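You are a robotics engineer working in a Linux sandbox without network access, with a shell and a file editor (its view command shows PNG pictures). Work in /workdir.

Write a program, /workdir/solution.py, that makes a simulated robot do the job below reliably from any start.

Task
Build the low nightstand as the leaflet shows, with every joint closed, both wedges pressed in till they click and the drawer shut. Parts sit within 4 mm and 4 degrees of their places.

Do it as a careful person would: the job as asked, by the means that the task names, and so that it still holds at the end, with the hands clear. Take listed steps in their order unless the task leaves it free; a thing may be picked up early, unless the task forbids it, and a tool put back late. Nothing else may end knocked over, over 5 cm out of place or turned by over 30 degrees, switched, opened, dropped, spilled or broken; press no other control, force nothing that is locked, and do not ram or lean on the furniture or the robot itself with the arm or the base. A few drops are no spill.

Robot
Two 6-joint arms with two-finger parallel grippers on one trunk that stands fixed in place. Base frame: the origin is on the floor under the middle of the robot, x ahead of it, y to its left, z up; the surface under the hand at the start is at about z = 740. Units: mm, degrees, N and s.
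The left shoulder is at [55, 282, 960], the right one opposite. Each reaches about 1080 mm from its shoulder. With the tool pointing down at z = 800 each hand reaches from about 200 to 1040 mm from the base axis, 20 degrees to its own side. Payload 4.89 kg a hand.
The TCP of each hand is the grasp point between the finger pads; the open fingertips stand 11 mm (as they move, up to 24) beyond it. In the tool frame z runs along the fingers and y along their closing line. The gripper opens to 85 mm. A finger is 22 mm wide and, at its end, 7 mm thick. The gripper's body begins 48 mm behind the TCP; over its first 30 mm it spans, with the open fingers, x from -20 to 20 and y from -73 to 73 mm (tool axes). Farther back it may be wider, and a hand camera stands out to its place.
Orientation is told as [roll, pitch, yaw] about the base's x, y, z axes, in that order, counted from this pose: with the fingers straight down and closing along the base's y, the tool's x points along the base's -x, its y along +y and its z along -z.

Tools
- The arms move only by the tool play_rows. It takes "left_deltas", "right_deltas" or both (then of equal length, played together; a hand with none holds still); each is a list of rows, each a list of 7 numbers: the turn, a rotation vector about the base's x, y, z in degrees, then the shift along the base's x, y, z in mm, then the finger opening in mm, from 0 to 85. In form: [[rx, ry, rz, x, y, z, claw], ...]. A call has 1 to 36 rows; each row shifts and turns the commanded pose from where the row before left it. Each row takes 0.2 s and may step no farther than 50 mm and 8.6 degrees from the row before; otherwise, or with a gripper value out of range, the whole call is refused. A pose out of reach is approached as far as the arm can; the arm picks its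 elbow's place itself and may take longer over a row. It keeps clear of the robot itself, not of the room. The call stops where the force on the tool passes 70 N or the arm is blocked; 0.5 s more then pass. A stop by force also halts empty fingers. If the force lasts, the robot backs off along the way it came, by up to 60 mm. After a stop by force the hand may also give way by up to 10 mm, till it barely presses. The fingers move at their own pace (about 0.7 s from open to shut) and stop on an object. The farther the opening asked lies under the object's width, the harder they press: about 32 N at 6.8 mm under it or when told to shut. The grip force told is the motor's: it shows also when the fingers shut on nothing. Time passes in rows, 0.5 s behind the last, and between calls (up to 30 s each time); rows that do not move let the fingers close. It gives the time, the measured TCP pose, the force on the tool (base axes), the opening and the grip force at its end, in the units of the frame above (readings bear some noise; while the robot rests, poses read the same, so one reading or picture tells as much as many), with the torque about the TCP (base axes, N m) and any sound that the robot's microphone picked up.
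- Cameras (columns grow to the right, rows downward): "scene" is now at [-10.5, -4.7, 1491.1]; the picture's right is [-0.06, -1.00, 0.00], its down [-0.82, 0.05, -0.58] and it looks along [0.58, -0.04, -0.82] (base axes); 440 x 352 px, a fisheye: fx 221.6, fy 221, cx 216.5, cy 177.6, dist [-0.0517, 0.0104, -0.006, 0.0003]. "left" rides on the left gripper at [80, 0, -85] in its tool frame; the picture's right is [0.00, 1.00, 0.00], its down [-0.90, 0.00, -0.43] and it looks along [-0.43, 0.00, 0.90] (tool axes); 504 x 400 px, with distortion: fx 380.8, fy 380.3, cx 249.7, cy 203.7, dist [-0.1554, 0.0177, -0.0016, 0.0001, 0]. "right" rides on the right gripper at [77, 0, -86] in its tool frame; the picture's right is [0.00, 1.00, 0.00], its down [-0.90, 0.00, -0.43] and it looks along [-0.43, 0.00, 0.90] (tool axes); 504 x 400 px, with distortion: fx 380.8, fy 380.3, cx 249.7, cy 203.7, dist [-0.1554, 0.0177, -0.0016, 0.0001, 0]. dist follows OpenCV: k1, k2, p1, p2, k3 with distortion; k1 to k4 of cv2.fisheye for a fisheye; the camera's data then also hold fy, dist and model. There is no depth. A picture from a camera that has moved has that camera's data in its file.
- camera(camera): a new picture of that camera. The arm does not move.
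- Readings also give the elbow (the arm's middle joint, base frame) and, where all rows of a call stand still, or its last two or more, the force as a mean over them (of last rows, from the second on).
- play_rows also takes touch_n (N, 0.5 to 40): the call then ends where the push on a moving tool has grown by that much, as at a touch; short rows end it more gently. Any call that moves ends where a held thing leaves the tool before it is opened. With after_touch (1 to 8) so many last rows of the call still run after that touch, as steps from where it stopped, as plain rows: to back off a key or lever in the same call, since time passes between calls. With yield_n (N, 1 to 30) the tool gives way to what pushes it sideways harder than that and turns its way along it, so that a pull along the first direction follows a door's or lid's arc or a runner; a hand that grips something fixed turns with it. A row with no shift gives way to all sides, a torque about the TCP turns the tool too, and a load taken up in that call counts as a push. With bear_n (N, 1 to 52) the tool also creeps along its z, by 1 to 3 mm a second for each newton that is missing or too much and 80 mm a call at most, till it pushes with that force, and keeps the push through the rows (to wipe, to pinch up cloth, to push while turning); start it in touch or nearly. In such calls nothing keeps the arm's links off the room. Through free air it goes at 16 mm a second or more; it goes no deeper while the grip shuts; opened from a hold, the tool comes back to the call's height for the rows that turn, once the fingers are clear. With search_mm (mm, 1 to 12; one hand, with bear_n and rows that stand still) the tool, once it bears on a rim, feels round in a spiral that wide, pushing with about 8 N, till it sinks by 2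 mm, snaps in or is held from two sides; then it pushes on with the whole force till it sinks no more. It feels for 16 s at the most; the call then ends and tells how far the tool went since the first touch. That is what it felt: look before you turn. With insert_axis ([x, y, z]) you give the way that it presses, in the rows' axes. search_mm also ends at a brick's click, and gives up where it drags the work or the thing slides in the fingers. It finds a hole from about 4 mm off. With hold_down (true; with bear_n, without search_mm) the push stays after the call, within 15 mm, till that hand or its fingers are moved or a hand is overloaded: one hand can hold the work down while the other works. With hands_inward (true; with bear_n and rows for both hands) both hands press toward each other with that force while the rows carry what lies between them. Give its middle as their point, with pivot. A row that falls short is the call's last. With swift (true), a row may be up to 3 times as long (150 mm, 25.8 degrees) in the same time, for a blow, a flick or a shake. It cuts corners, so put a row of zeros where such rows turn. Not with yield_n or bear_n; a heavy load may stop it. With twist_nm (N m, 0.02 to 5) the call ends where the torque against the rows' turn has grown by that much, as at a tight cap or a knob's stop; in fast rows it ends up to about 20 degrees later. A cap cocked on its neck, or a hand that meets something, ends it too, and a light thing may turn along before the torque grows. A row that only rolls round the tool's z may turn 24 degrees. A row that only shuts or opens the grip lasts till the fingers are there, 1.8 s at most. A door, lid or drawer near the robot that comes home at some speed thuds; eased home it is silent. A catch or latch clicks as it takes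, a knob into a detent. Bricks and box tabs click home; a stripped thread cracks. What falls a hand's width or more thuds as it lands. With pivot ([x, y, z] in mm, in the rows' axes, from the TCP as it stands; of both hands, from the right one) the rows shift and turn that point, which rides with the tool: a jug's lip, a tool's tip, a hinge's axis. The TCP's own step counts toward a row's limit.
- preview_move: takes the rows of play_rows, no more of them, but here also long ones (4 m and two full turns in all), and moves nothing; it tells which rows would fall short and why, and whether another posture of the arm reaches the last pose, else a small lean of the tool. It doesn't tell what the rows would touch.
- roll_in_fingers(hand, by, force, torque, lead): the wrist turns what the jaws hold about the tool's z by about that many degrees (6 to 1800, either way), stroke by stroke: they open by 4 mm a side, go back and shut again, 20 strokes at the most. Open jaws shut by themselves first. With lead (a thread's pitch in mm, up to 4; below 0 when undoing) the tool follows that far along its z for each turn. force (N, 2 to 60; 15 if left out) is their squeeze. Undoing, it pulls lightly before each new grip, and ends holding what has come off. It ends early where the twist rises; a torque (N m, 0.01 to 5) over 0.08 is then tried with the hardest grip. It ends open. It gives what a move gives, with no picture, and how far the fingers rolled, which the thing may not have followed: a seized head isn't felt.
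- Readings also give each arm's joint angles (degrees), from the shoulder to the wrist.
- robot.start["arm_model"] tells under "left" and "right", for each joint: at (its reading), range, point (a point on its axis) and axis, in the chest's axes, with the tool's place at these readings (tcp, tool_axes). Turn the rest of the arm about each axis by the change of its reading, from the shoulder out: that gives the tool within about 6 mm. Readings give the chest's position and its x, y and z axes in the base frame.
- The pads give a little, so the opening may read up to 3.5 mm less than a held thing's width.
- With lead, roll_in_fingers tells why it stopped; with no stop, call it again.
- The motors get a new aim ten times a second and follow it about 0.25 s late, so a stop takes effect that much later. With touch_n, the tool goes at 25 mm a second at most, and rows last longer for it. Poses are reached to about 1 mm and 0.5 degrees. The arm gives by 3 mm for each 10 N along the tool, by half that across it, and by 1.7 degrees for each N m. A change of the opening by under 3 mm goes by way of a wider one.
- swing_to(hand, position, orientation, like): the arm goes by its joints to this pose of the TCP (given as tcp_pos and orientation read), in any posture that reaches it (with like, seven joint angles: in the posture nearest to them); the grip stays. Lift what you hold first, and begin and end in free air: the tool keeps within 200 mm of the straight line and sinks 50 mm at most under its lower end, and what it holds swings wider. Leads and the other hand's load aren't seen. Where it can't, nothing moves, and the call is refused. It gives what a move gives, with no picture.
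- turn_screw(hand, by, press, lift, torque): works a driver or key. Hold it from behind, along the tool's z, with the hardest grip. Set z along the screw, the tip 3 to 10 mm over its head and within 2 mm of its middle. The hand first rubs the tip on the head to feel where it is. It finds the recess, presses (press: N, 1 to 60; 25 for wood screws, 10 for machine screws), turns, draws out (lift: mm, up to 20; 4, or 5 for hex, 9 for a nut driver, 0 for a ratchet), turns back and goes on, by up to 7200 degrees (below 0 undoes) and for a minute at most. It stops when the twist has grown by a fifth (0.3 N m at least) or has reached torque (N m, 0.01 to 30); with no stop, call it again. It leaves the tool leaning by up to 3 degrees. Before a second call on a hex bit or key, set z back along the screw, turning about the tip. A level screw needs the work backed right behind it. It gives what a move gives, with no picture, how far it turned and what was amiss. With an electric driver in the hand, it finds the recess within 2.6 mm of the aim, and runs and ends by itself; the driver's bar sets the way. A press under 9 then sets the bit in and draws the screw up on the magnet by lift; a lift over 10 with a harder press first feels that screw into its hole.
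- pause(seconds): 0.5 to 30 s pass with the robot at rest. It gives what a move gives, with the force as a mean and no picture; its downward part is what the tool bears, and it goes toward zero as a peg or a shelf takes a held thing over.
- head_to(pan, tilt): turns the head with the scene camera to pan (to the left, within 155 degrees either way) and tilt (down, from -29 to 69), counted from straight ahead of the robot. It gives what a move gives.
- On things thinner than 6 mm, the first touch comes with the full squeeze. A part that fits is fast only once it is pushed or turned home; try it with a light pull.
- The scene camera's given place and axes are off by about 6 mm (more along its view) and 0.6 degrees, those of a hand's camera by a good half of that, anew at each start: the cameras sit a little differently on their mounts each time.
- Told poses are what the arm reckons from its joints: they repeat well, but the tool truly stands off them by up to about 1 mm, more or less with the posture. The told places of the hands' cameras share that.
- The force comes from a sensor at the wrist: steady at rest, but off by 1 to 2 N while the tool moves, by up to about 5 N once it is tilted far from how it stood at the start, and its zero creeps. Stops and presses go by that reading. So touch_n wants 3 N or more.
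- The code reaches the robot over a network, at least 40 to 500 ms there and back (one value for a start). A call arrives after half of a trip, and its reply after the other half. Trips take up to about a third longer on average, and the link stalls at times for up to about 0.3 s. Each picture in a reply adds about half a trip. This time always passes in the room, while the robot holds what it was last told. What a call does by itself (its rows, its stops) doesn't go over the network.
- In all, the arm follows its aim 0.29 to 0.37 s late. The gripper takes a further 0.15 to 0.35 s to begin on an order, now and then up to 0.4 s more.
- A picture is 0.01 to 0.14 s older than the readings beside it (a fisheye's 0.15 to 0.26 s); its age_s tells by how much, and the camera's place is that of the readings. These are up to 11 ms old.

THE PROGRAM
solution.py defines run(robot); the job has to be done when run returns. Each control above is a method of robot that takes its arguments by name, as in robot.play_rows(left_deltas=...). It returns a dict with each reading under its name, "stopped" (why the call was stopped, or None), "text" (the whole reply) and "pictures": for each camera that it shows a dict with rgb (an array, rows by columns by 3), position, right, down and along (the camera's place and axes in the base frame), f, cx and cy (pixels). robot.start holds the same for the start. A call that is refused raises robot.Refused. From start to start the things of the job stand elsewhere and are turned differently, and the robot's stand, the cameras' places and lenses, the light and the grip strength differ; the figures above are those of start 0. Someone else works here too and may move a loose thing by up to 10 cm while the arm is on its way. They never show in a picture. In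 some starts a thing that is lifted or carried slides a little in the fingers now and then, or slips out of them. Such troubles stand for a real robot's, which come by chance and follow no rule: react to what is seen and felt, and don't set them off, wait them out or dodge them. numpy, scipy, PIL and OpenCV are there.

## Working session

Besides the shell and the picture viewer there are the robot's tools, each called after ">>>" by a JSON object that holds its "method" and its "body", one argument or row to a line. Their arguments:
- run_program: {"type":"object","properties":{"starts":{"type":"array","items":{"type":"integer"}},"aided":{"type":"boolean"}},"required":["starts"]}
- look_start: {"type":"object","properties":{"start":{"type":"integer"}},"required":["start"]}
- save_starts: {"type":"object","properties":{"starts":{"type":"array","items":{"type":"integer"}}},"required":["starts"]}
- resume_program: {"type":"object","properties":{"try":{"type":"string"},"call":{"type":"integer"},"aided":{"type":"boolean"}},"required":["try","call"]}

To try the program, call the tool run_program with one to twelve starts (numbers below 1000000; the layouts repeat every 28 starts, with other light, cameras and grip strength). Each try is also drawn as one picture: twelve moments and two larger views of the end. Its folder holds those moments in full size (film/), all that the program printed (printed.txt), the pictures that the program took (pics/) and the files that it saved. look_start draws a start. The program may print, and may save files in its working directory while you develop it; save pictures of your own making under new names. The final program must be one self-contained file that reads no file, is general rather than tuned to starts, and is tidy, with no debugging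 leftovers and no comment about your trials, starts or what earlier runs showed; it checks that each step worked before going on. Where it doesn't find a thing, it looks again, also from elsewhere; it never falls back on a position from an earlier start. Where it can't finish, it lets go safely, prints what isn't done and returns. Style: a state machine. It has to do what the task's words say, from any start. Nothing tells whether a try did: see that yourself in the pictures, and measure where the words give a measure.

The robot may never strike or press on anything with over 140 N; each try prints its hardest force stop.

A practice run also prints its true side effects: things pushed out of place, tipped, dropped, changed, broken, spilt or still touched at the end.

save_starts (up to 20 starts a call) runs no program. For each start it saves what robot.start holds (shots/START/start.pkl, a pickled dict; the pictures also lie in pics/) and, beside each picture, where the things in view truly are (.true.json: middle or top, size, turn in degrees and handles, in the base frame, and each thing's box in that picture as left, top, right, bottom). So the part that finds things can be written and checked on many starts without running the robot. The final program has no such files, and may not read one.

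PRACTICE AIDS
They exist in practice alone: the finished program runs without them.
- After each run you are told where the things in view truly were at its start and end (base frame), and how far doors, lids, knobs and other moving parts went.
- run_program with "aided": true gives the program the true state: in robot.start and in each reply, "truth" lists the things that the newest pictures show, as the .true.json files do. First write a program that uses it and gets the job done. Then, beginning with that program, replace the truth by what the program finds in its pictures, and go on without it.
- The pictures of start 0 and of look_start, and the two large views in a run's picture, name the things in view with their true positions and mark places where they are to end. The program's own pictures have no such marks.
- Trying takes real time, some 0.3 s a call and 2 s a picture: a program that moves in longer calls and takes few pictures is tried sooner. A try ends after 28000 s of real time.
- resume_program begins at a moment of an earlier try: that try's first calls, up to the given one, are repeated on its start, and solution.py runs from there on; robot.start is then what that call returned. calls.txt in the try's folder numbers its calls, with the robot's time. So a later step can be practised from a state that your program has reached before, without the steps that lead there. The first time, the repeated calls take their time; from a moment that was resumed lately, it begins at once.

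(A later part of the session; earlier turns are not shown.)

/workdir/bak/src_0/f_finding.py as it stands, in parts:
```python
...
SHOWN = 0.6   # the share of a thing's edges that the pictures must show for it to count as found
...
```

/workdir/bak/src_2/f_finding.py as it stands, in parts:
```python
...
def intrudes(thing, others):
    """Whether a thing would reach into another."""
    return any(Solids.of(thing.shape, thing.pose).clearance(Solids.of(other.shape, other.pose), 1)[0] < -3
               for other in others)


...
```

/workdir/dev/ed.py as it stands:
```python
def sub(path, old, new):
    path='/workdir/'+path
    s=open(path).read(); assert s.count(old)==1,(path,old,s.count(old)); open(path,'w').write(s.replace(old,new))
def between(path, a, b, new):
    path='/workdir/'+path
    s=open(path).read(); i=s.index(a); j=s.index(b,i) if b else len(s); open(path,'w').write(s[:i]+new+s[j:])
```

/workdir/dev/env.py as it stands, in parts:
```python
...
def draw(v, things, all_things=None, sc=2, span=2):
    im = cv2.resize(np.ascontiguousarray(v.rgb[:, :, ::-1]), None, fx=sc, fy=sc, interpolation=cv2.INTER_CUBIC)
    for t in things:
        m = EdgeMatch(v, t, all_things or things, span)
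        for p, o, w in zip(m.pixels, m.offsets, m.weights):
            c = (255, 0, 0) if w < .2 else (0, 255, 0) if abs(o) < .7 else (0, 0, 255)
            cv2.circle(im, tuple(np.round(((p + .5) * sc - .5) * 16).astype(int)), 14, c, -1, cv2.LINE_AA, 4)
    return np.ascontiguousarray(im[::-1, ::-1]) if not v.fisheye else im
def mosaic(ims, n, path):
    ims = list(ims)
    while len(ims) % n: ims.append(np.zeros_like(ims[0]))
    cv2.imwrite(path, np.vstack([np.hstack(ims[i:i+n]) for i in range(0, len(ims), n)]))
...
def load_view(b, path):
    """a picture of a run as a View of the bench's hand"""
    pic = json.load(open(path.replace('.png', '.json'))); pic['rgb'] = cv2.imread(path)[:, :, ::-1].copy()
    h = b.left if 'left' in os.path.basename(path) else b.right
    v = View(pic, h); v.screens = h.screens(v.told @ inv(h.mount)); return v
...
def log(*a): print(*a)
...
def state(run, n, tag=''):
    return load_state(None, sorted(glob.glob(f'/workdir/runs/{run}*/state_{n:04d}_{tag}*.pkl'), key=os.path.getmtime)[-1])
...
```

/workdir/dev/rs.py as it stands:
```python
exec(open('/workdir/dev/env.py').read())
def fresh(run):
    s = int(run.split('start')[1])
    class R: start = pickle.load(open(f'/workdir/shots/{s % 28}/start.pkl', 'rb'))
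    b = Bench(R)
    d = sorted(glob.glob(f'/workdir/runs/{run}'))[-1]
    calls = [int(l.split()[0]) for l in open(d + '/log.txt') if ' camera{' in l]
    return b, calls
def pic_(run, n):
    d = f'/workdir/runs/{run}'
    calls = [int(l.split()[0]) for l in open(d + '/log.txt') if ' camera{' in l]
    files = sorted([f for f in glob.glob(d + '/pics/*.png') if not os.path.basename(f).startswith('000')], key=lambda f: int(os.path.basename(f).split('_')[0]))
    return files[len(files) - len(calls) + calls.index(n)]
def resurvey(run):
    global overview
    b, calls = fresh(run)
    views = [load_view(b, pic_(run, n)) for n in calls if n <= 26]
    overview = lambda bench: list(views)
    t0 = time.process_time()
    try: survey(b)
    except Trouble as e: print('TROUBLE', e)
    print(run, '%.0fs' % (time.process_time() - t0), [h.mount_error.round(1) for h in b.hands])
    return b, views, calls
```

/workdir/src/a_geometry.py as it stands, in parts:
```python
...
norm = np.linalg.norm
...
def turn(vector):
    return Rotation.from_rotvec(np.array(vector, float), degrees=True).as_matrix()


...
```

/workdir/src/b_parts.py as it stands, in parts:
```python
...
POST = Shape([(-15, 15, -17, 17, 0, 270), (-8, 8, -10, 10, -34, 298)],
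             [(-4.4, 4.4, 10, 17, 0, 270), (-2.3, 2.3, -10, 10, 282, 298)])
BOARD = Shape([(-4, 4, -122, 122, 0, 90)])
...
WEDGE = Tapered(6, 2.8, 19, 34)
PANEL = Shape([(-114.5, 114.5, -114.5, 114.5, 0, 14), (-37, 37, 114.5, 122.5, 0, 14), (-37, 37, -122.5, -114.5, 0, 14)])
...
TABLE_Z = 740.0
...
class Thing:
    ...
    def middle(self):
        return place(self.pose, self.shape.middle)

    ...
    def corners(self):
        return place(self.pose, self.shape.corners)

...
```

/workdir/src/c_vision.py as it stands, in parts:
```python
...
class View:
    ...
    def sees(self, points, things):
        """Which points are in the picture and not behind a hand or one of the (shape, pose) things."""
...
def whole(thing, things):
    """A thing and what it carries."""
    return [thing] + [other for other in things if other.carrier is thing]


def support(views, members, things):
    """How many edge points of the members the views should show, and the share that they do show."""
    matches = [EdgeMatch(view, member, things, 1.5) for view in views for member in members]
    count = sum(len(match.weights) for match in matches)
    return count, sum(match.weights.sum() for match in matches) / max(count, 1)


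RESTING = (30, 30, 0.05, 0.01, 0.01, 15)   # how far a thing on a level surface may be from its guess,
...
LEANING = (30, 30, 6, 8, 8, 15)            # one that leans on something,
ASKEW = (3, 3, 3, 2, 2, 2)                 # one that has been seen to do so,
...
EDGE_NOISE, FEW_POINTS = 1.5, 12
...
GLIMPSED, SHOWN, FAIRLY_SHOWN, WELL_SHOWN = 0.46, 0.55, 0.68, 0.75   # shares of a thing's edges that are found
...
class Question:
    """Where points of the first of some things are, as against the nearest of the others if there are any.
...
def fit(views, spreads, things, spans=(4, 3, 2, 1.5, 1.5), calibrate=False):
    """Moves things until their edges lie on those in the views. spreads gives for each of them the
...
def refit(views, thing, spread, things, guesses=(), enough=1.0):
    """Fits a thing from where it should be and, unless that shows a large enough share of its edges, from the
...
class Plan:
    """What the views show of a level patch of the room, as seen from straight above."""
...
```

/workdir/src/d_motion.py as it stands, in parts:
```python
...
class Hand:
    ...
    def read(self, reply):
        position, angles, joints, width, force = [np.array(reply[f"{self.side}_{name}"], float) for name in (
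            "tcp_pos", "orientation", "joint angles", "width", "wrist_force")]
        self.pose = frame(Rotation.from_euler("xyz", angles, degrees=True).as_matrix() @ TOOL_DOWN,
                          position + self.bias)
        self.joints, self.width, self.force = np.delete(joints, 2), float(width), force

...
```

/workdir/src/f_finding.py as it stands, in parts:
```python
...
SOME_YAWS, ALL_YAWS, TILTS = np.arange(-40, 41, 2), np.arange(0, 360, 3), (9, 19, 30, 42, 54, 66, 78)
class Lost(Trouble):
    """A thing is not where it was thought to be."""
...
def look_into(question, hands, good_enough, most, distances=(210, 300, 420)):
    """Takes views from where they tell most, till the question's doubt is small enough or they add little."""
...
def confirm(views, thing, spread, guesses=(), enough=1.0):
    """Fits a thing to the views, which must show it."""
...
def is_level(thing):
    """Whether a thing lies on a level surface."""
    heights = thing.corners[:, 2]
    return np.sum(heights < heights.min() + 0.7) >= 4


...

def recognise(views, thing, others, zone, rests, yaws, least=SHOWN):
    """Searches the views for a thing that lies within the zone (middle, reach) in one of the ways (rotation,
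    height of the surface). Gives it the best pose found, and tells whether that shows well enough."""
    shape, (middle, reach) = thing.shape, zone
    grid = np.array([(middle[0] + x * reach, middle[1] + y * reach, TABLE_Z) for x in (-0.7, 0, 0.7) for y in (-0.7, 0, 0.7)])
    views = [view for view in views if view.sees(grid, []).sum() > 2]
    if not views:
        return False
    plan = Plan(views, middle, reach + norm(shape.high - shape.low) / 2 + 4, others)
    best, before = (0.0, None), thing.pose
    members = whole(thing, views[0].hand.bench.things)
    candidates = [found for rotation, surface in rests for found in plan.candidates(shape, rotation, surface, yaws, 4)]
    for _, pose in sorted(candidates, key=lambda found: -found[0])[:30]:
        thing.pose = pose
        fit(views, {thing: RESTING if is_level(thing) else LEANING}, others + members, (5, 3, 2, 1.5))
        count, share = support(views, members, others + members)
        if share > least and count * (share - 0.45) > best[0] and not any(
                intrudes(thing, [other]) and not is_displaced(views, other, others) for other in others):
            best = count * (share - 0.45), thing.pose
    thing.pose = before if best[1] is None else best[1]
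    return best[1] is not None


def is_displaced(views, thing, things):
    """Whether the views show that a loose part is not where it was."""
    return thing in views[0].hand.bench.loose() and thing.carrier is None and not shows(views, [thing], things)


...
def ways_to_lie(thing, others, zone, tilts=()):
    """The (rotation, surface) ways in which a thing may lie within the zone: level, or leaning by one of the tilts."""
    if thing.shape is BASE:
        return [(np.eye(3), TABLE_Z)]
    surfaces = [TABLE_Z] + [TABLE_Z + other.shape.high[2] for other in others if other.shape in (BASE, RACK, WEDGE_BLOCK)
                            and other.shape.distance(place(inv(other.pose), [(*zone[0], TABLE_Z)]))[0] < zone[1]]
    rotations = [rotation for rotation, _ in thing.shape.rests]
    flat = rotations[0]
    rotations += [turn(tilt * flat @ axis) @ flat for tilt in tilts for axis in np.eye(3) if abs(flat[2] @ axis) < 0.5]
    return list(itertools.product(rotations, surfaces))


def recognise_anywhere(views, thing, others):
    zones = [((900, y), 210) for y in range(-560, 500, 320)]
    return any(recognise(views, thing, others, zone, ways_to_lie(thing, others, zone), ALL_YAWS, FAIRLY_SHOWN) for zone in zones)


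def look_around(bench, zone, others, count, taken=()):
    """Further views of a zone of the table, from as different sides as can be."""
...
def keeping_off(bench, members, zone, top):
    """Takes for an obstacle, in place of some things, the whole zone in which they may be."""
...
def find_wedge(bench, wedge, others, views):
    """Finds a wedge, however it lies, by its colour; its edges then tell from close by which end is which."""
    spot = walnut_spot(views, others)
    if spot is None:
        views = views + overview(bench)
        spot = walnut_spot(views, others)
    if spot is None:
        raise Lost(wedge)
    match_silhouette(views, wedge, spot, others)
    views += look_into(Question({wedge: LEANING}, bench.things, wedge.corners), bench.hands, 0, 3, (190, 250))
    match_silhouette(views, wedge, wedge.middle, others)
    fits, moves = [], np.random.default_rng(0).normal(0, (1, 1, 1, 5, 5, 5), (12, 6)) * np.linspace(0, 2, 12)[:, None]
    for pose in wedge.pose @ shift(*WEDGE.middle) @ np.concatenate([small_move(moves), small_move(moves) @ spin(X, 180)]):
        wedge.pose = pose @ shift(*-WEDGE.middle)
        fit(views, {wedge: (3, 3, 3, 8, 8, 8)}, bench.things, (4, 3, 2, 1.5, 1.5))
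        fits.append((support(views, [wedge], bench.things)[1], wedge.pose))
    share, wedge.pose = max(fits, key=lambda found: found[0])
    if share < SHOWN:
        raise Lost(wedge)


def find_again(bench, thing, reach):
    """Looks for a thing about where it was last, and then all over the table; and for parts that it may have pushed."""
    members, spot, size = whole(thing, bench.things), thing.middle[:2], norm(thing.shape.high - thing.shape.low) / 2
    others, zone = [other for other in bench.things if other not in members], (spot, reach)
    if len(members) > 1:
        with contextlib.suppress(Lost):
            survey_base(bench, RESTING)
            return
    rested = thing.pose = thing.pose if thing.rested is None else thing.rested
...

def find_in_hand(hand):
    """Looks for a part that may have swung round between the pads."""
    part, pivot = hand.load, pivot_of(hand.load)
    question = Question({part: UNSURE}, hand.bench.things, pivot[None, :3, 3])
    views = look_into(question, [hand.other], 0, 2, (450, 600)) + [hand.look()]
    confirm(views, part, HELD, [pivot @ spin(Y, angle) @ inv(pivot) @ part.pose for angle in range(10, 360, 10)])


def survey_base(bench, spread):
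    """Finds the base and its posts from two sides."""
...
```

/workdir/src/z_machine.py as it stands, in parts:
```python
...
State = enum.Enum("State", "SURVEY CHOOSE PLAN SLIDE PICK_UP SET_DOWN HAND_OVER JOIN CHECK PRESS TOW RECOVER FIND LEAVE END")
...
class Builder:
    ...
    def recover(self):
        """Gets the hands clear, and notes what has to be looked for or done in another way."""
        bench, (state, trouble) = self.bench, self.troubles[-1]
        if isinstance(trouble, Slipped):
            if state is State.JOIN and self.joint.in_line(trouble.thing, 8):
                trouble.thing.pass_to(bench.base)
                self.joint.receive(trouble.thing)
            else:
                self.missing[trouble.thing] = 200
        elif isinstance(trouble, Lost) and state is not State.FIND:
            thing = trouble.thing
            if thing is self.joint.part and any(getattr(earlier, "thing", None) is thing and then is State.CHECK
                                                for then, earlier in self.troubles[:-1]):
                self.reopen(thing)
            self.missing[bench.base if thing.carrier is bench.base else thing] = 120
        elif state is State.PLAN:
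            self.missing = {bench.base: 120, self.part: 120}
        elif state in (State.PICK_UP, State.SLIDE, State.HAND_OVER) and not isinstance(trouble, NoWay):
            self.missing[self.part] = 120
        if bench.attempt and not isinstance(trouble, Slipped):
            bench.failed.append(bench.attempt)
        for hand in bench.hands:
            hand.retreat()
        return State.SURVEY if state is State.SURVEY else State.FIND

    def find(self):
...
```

```bash
cd /workdir; python - <<'E'
exec(open('dev/ed.py').read())
between('src/f_finding.py','def find_again(','def find_in_hand','''def lies_as_before(views, thing, others, zone):
    """Whether a thing is found within the zone, lying much as it did."""
    pose, lowest = thing.pose, thing.corners[:, 2].min()
    if not views or norm(thing.middle[:2] - zone[0]) > 80:
        return False
    count, share = refit(views, thing, RESTING if is_level(thing) else ASKEW, views[0].hand.bench.things)
    if count >= 3 * FEW_POINTS and share >= WELL_SHOWN:
        return True
    thing.pose = pose
    return thing.shape is not WEDGE and recognise(views, thing, others, zone, [(pose[:3, :3], lowest)], SOME_YAWS, FAIRLY_SHOWN)


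def find_fallen(bench, thing, others, zone, views):
    """Whether a thing is found that may lie in any way, within the zone or else anywhere on the table."""
    if thing.shape is WEDGE:
        return find_wedge(bench, thing, others, views)
    return (recognise(views, thing, others, zone, ways_to_lie(thing, others, zone), ALL_YAWS, WELL_SHOWN)
            or recognise(views, thing, others, zone, ways_to_lie(thing, others, zone, TILTS), ALL_YAWS)
            or recognise_anywhere(views + overview(bench), thing, others))


def find_again(bench, thing, reach):
    """Looks for a thing about where it was last, and then all over the table; and for parts that it may have pushed."""
    members, last, spot = whole(thing, bench.things), thing.pose, thing.middle[:2]
    others, size = [other for other in bench.things if other not in members], norm(thing.shape.high - thing.shape.low) / 2
    if len(members) > 1:
        with contextlib.suppress(Lost):
            survey_base(bench, RESTING)
            return
    thing.pose = last if thing.rested is None else thing.rested
    top = max(member.corners[:, 2].max() for member in members) + 10
    with keeping_off(bench, members, (spot, reach + size), top):
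        views = look_around(bench, (spot, reach + size / 2), others, 3)
    if not lies_as_before(views, thing, others, (spot, reach)):
        with keeping_off(bench, members, (spot, reach + size), top):
            views = look_around(bench, (spot, reach + size), others, 2, views)
        if not find_fallen(bench, thing, others, (spot, reach), views):
            thing.pose = last
            raise Lost(thing)
    thing.rested = None
    for other in others:
        if views and norm(other.middle - thing.middle) < 250 and is_displaced(views, other, bench.things):
            with contextlib.suppress(Lost):
                confirm(views, other, RESTING)


''')
sub('src/f_finding.py','''    """Finds a wedge, however it lies, by its colour; its edges then tell from close by which end is which."""''','''    """Whether a wedge is found by its colour; its edges then tell from close by which end is which."""''')
sub('src/f_finding.py','''    if spot is None:
        raise Lost(wedge)
''','''    if spot is None:
        return False
''')
sub('src/f_finding.py','''    if share < SHOWN:
        raise Lost(wedge)
''','''    return share > GLIMPSED
''')
sub('src/f_finding.py','''    views += look_into(Question({wedge''','''    views = views + look_into(Question({wedge''')
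sub('src/f_finding.py','''    flat = rotations[0]
    rotations += [turn(tilt * flat @ axis) @ flat for tilt in tilts for axis in np.eye(3) if abs(flat[2] @ axis) < 0.5]
''','''    flat, signs = rotations[0], (1,) if thing.shape in (BOARD, POST, PANEL) else (1, -1)
    rotations += [turn(sign * tilt * flat @ axis) @ flat for sign in signs for tilt in tilts
                  for axis in np.eye(3) if abs(flat[2] @ axis) < 0.5]
''')
sub('src/z_machine.py','''        elif isinstance(trouble, Lost) and state is not State.FIND:
''','''        elif state is State.FIND:
            self.missing = {thing: reach + 25 for thing, reach in self.missing.items()}
        elif isinstance(trouble, Lost):
''')
E
cat > /tmp/f.py <<'E'
exec(open('/workdir/dev/rs.py').read())
ims=[]
for a in sys.argv[2:]:
    run,n0=a.split(':'); n0=int(n0)
    calls=[int(l.split()[0]) for l in open(f'/workdir/runs/{run}/log.txt') if ' camera{' in l]
    B=state(run,n0,'FIND'); b=B.bench; th=list(B.missing)[0]
    for h in b.hands: h.width=85
    views=[load_view(b,pic_(run,n)) for n in calls if n0<n<n0+16][:3 if 'start5' in run else 5]
    overview=lambda b: []
    recognise_anywhere=lambda *a: False
    t0=time.process_time(); others=[t for t in b.things if t is not th]; spot=th.middle[:2]
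    r=find_fallen(b,th,others,(spot,200),views)
    print(run,th.name,spot.round(),r,th.middle.round(),th.pose[2,:3],support(views,[th],b.things),'%.0fs'%(time.process_time()-t0),flush=True)
    ims+=[cv2.resize(draw(v,[th],b.things),(400,320),interpolation=cv2.INTER_AREA) for v in views]
    while len(ims)%5: ims.append(ims[0]*0)
mosaic(ims,5,sys.argv[1])
E
python /tmp/f.py /tmp/a.png 039_start0:512 039_start5:254 & python /tmp/f.py /tmp/b.png 039_start10:372 039_start2:356; wait; python -c "
import cv2,numpy as np; cv2.imwrite('/tmp/a.png',np.vstack([cv2.imread('/tmp/a.png'),cv2.imread('/tmp/b.png')]))"
```

```text
039_start10 left side arm [ 913. -552.] False [ 913. -552. 1216.] [-0.52 -0.48  0.71] (0, np.float64(0.0)) 137s
039_start0 drawer [944. 337.] True [941. 347. 807.] [ 0.17 -0.    0.99] (3332, np.float64(0.6558521147174179)) 145s
039_start5 back board [ 965. -260.] False [ 965. -260.  995.] [0.33 0.3  0.9 ] (169, np.float64(0.11783309542445064)) 31s
039_start2 back board [927.  54.] False [927.  54. 866.] [ 0.39 -0.15  0.91] (996, np.float64(0.1360047978876865)) 48s
```

View /tmp/a.png

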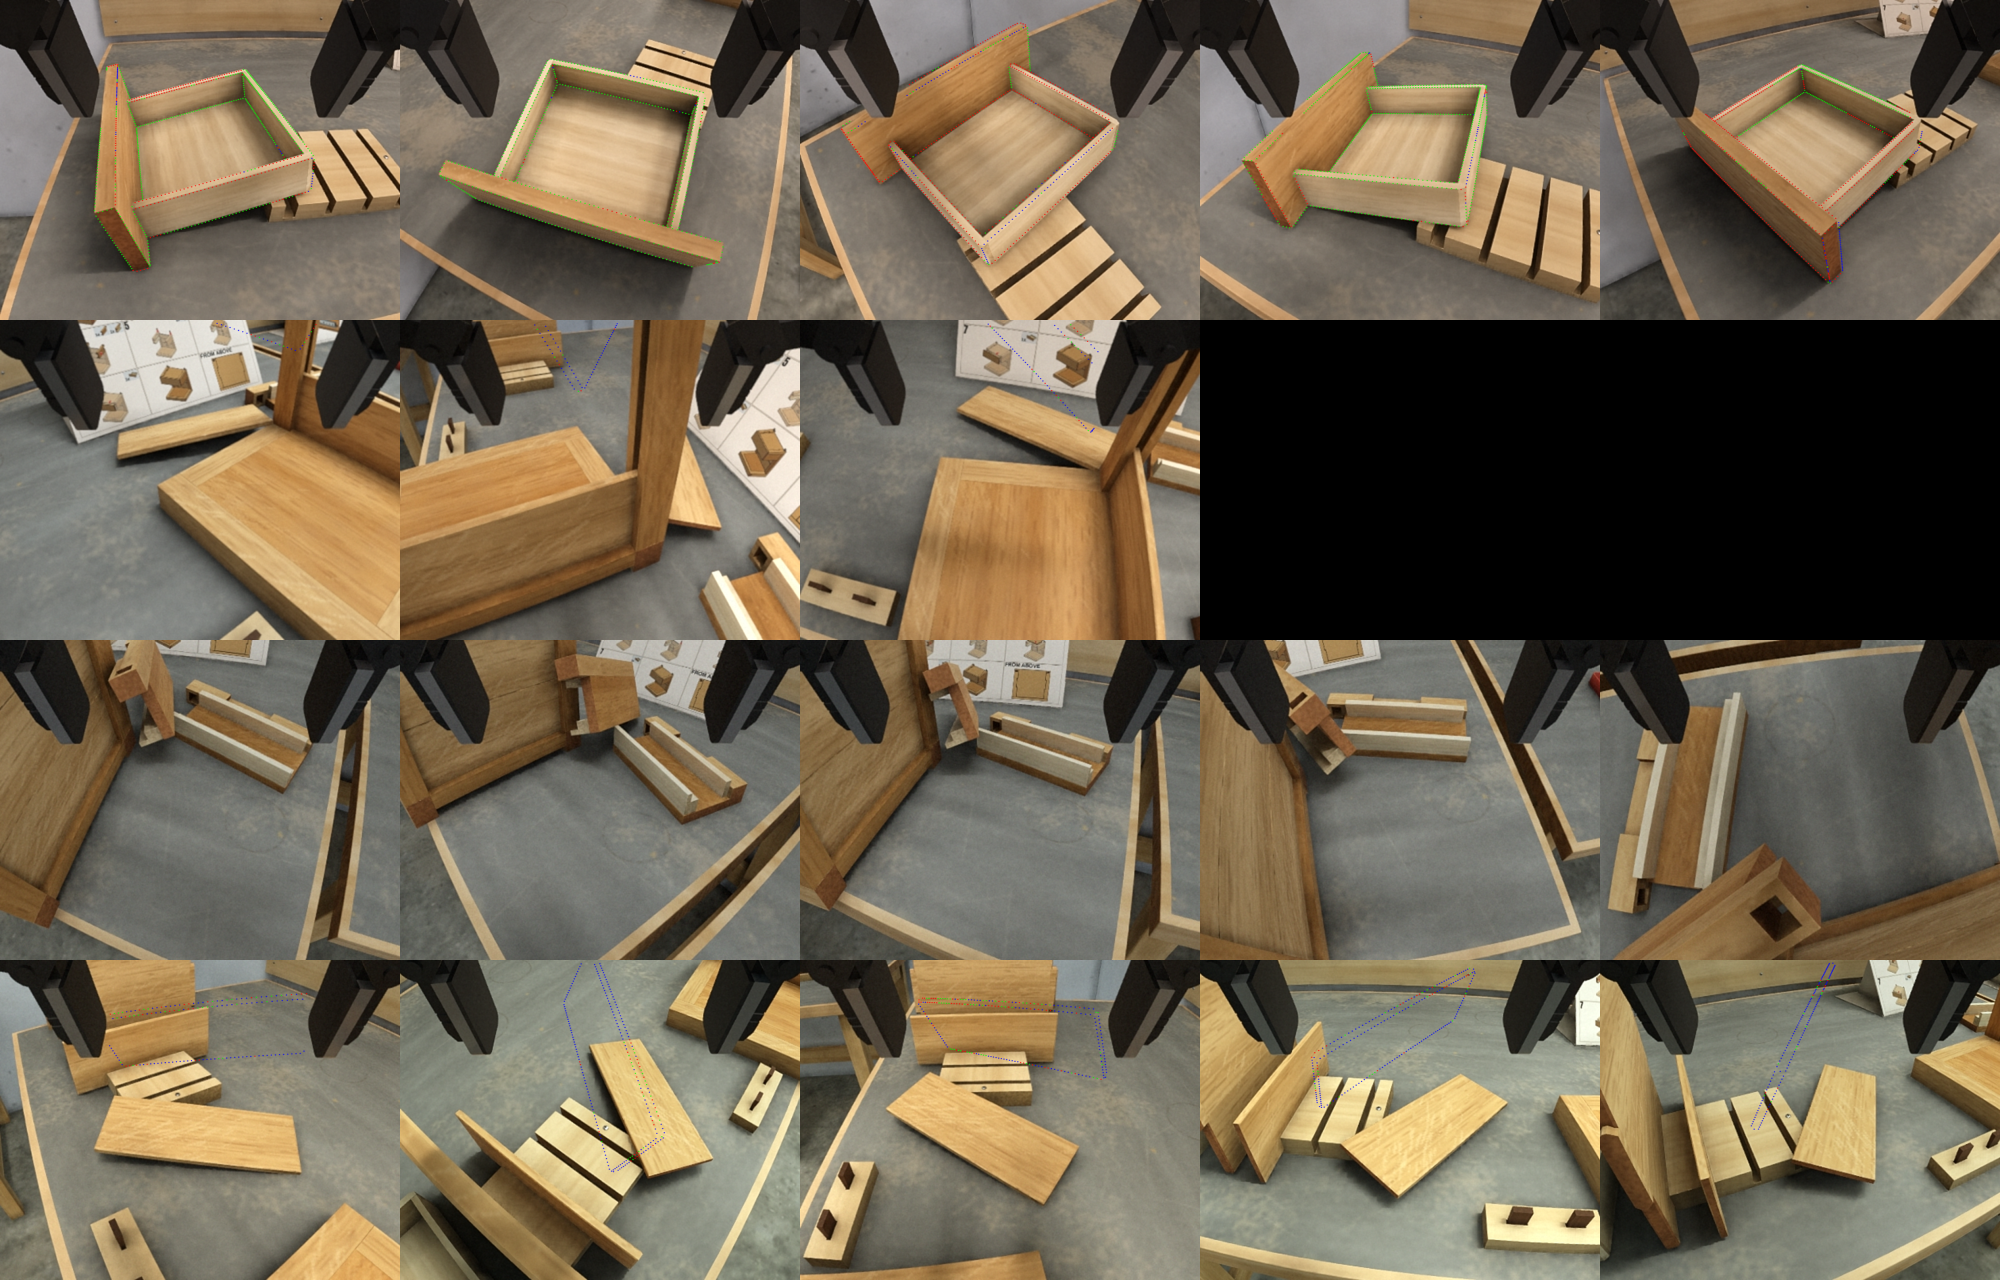

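```bash
cd /workdir; python - <<'E'
exec(open('dev/ed.py').read())
between('src/f_finding.py','def recognise(views','def is_displaced','''def recognise(views, thing, others, zone, rests, yaws, least=SHOWN, polished=0):
    """Searches the views for a thing that lies within the zone (middle, reach) in one of the ways (rotation,
    height of the surface); so many of the best finds are then polished, that is tilted every way.
    Gives the thing the best pose found, and tells whether that shows well enough."""
    shape, (middle, reach), before = thing.shape, zone, thing.pose
    grid = np.array([(middle[0] + x * reach, middle[1] + y * reach, TABLE_Z) for x in (-0.7, 0, 0.7) for y in (-0.7, 0, 0.7)])
    views = [view for view in views if view.sees(grid, []).sum() > 2]
    if not views:
        return False
    plan = Plan(views, middle, reach + norm(shape.high - shape.low) / 2 + 4, others)
    members, finds = whole(thing, views[0].hand.bench.things), []

    def note():
        if not any(intrudes(thing, [other]) and not is_displaced(views, other, others) for other in others):
            finds.append((*support(views, members, others + members), thing.pose))

    candidates = [found for rotation, surface in rests for found in plan.candidates(shape, rotation, surface, yaws, 4)]
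    for _, thing.pose in sorted(candidates, key=lambda found: -found[0])[:30]:
        fit(views, {thing: RESTING if is_level(thing) else LEANING}, others + members, (5, 3, 2, 1.5))
        note()
    for *_, thing.pose in sorted(finds, key=lambda find: -find[0] * (find[1] - 0.15))[:polished]:
        refit(views, thing, (7, 7, 7, 6, 6, 6), others + members)
        note()
    finds = [find for find in finds if find[1] > least]
    thing.pose = max(finds, key=lambda find: find[0] * (find[1] - 0.45))[2] if finds else before
    return bool(finds)


''')
between('src/f_finding.py','''    rotations = [rotation for rotation, _ in thing.shape.rests]''','def recognise_anywhere','''    rotations = [rotation for rotation, _ in thing.shape.rests]
    flat, signs = rotations[0], (1,) if thing.shape in (BOARD, POST, PANEL) else (1, -1)
    leaning = [turn(sign * tilt * flat @ axis) @ flat for sign in signs for tilt in tilts
               for axis in np.eye(3) if abs(flat[2] @ axis) < 0.5]
    return [*itertools.product(rotations, surfaces), *itertools.product(leaning, {TABLE_Z, max(surfaces)})]


''')
sub('src/f_finding.py','ways_to_lie(thing, others, zone, TILTS), ALL_YAWS)','ways_to_lie(thing, others, zone, TILTS), ALL_YAWS[::2], SHOWN, 6)')
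E
python /tmp/f.py /tmp/a.png 039_start5:254 039_start0:512 & python /tmp/f.py /tmp/b.png 039_start2:356 039_start10:372; wait
```

```text
039_start5 back board [ 965. -260.] True [1056. -297.  763.] [ 0.98  0.1  -0.17] (316, np.float64(0.930313348624947)) 32s
039_start2 back board [927.  54.] True [891.   3. 761.] [ 0.99 -0.09  0.13] (891, np.float64(0.6889941795848726)) 50s
039_start10 left side arm [ 913. -552.] False [ 913. -552. 1216.] [-0.52 -0.48  0.71] (0, np.float64(0.0)) 118s
039_start0 drawer [944. 337.] True [941. 347. 807.] [ 0.17 -0.    0.99] (3336, np.float64(0.8963305162362466)) 140s
```

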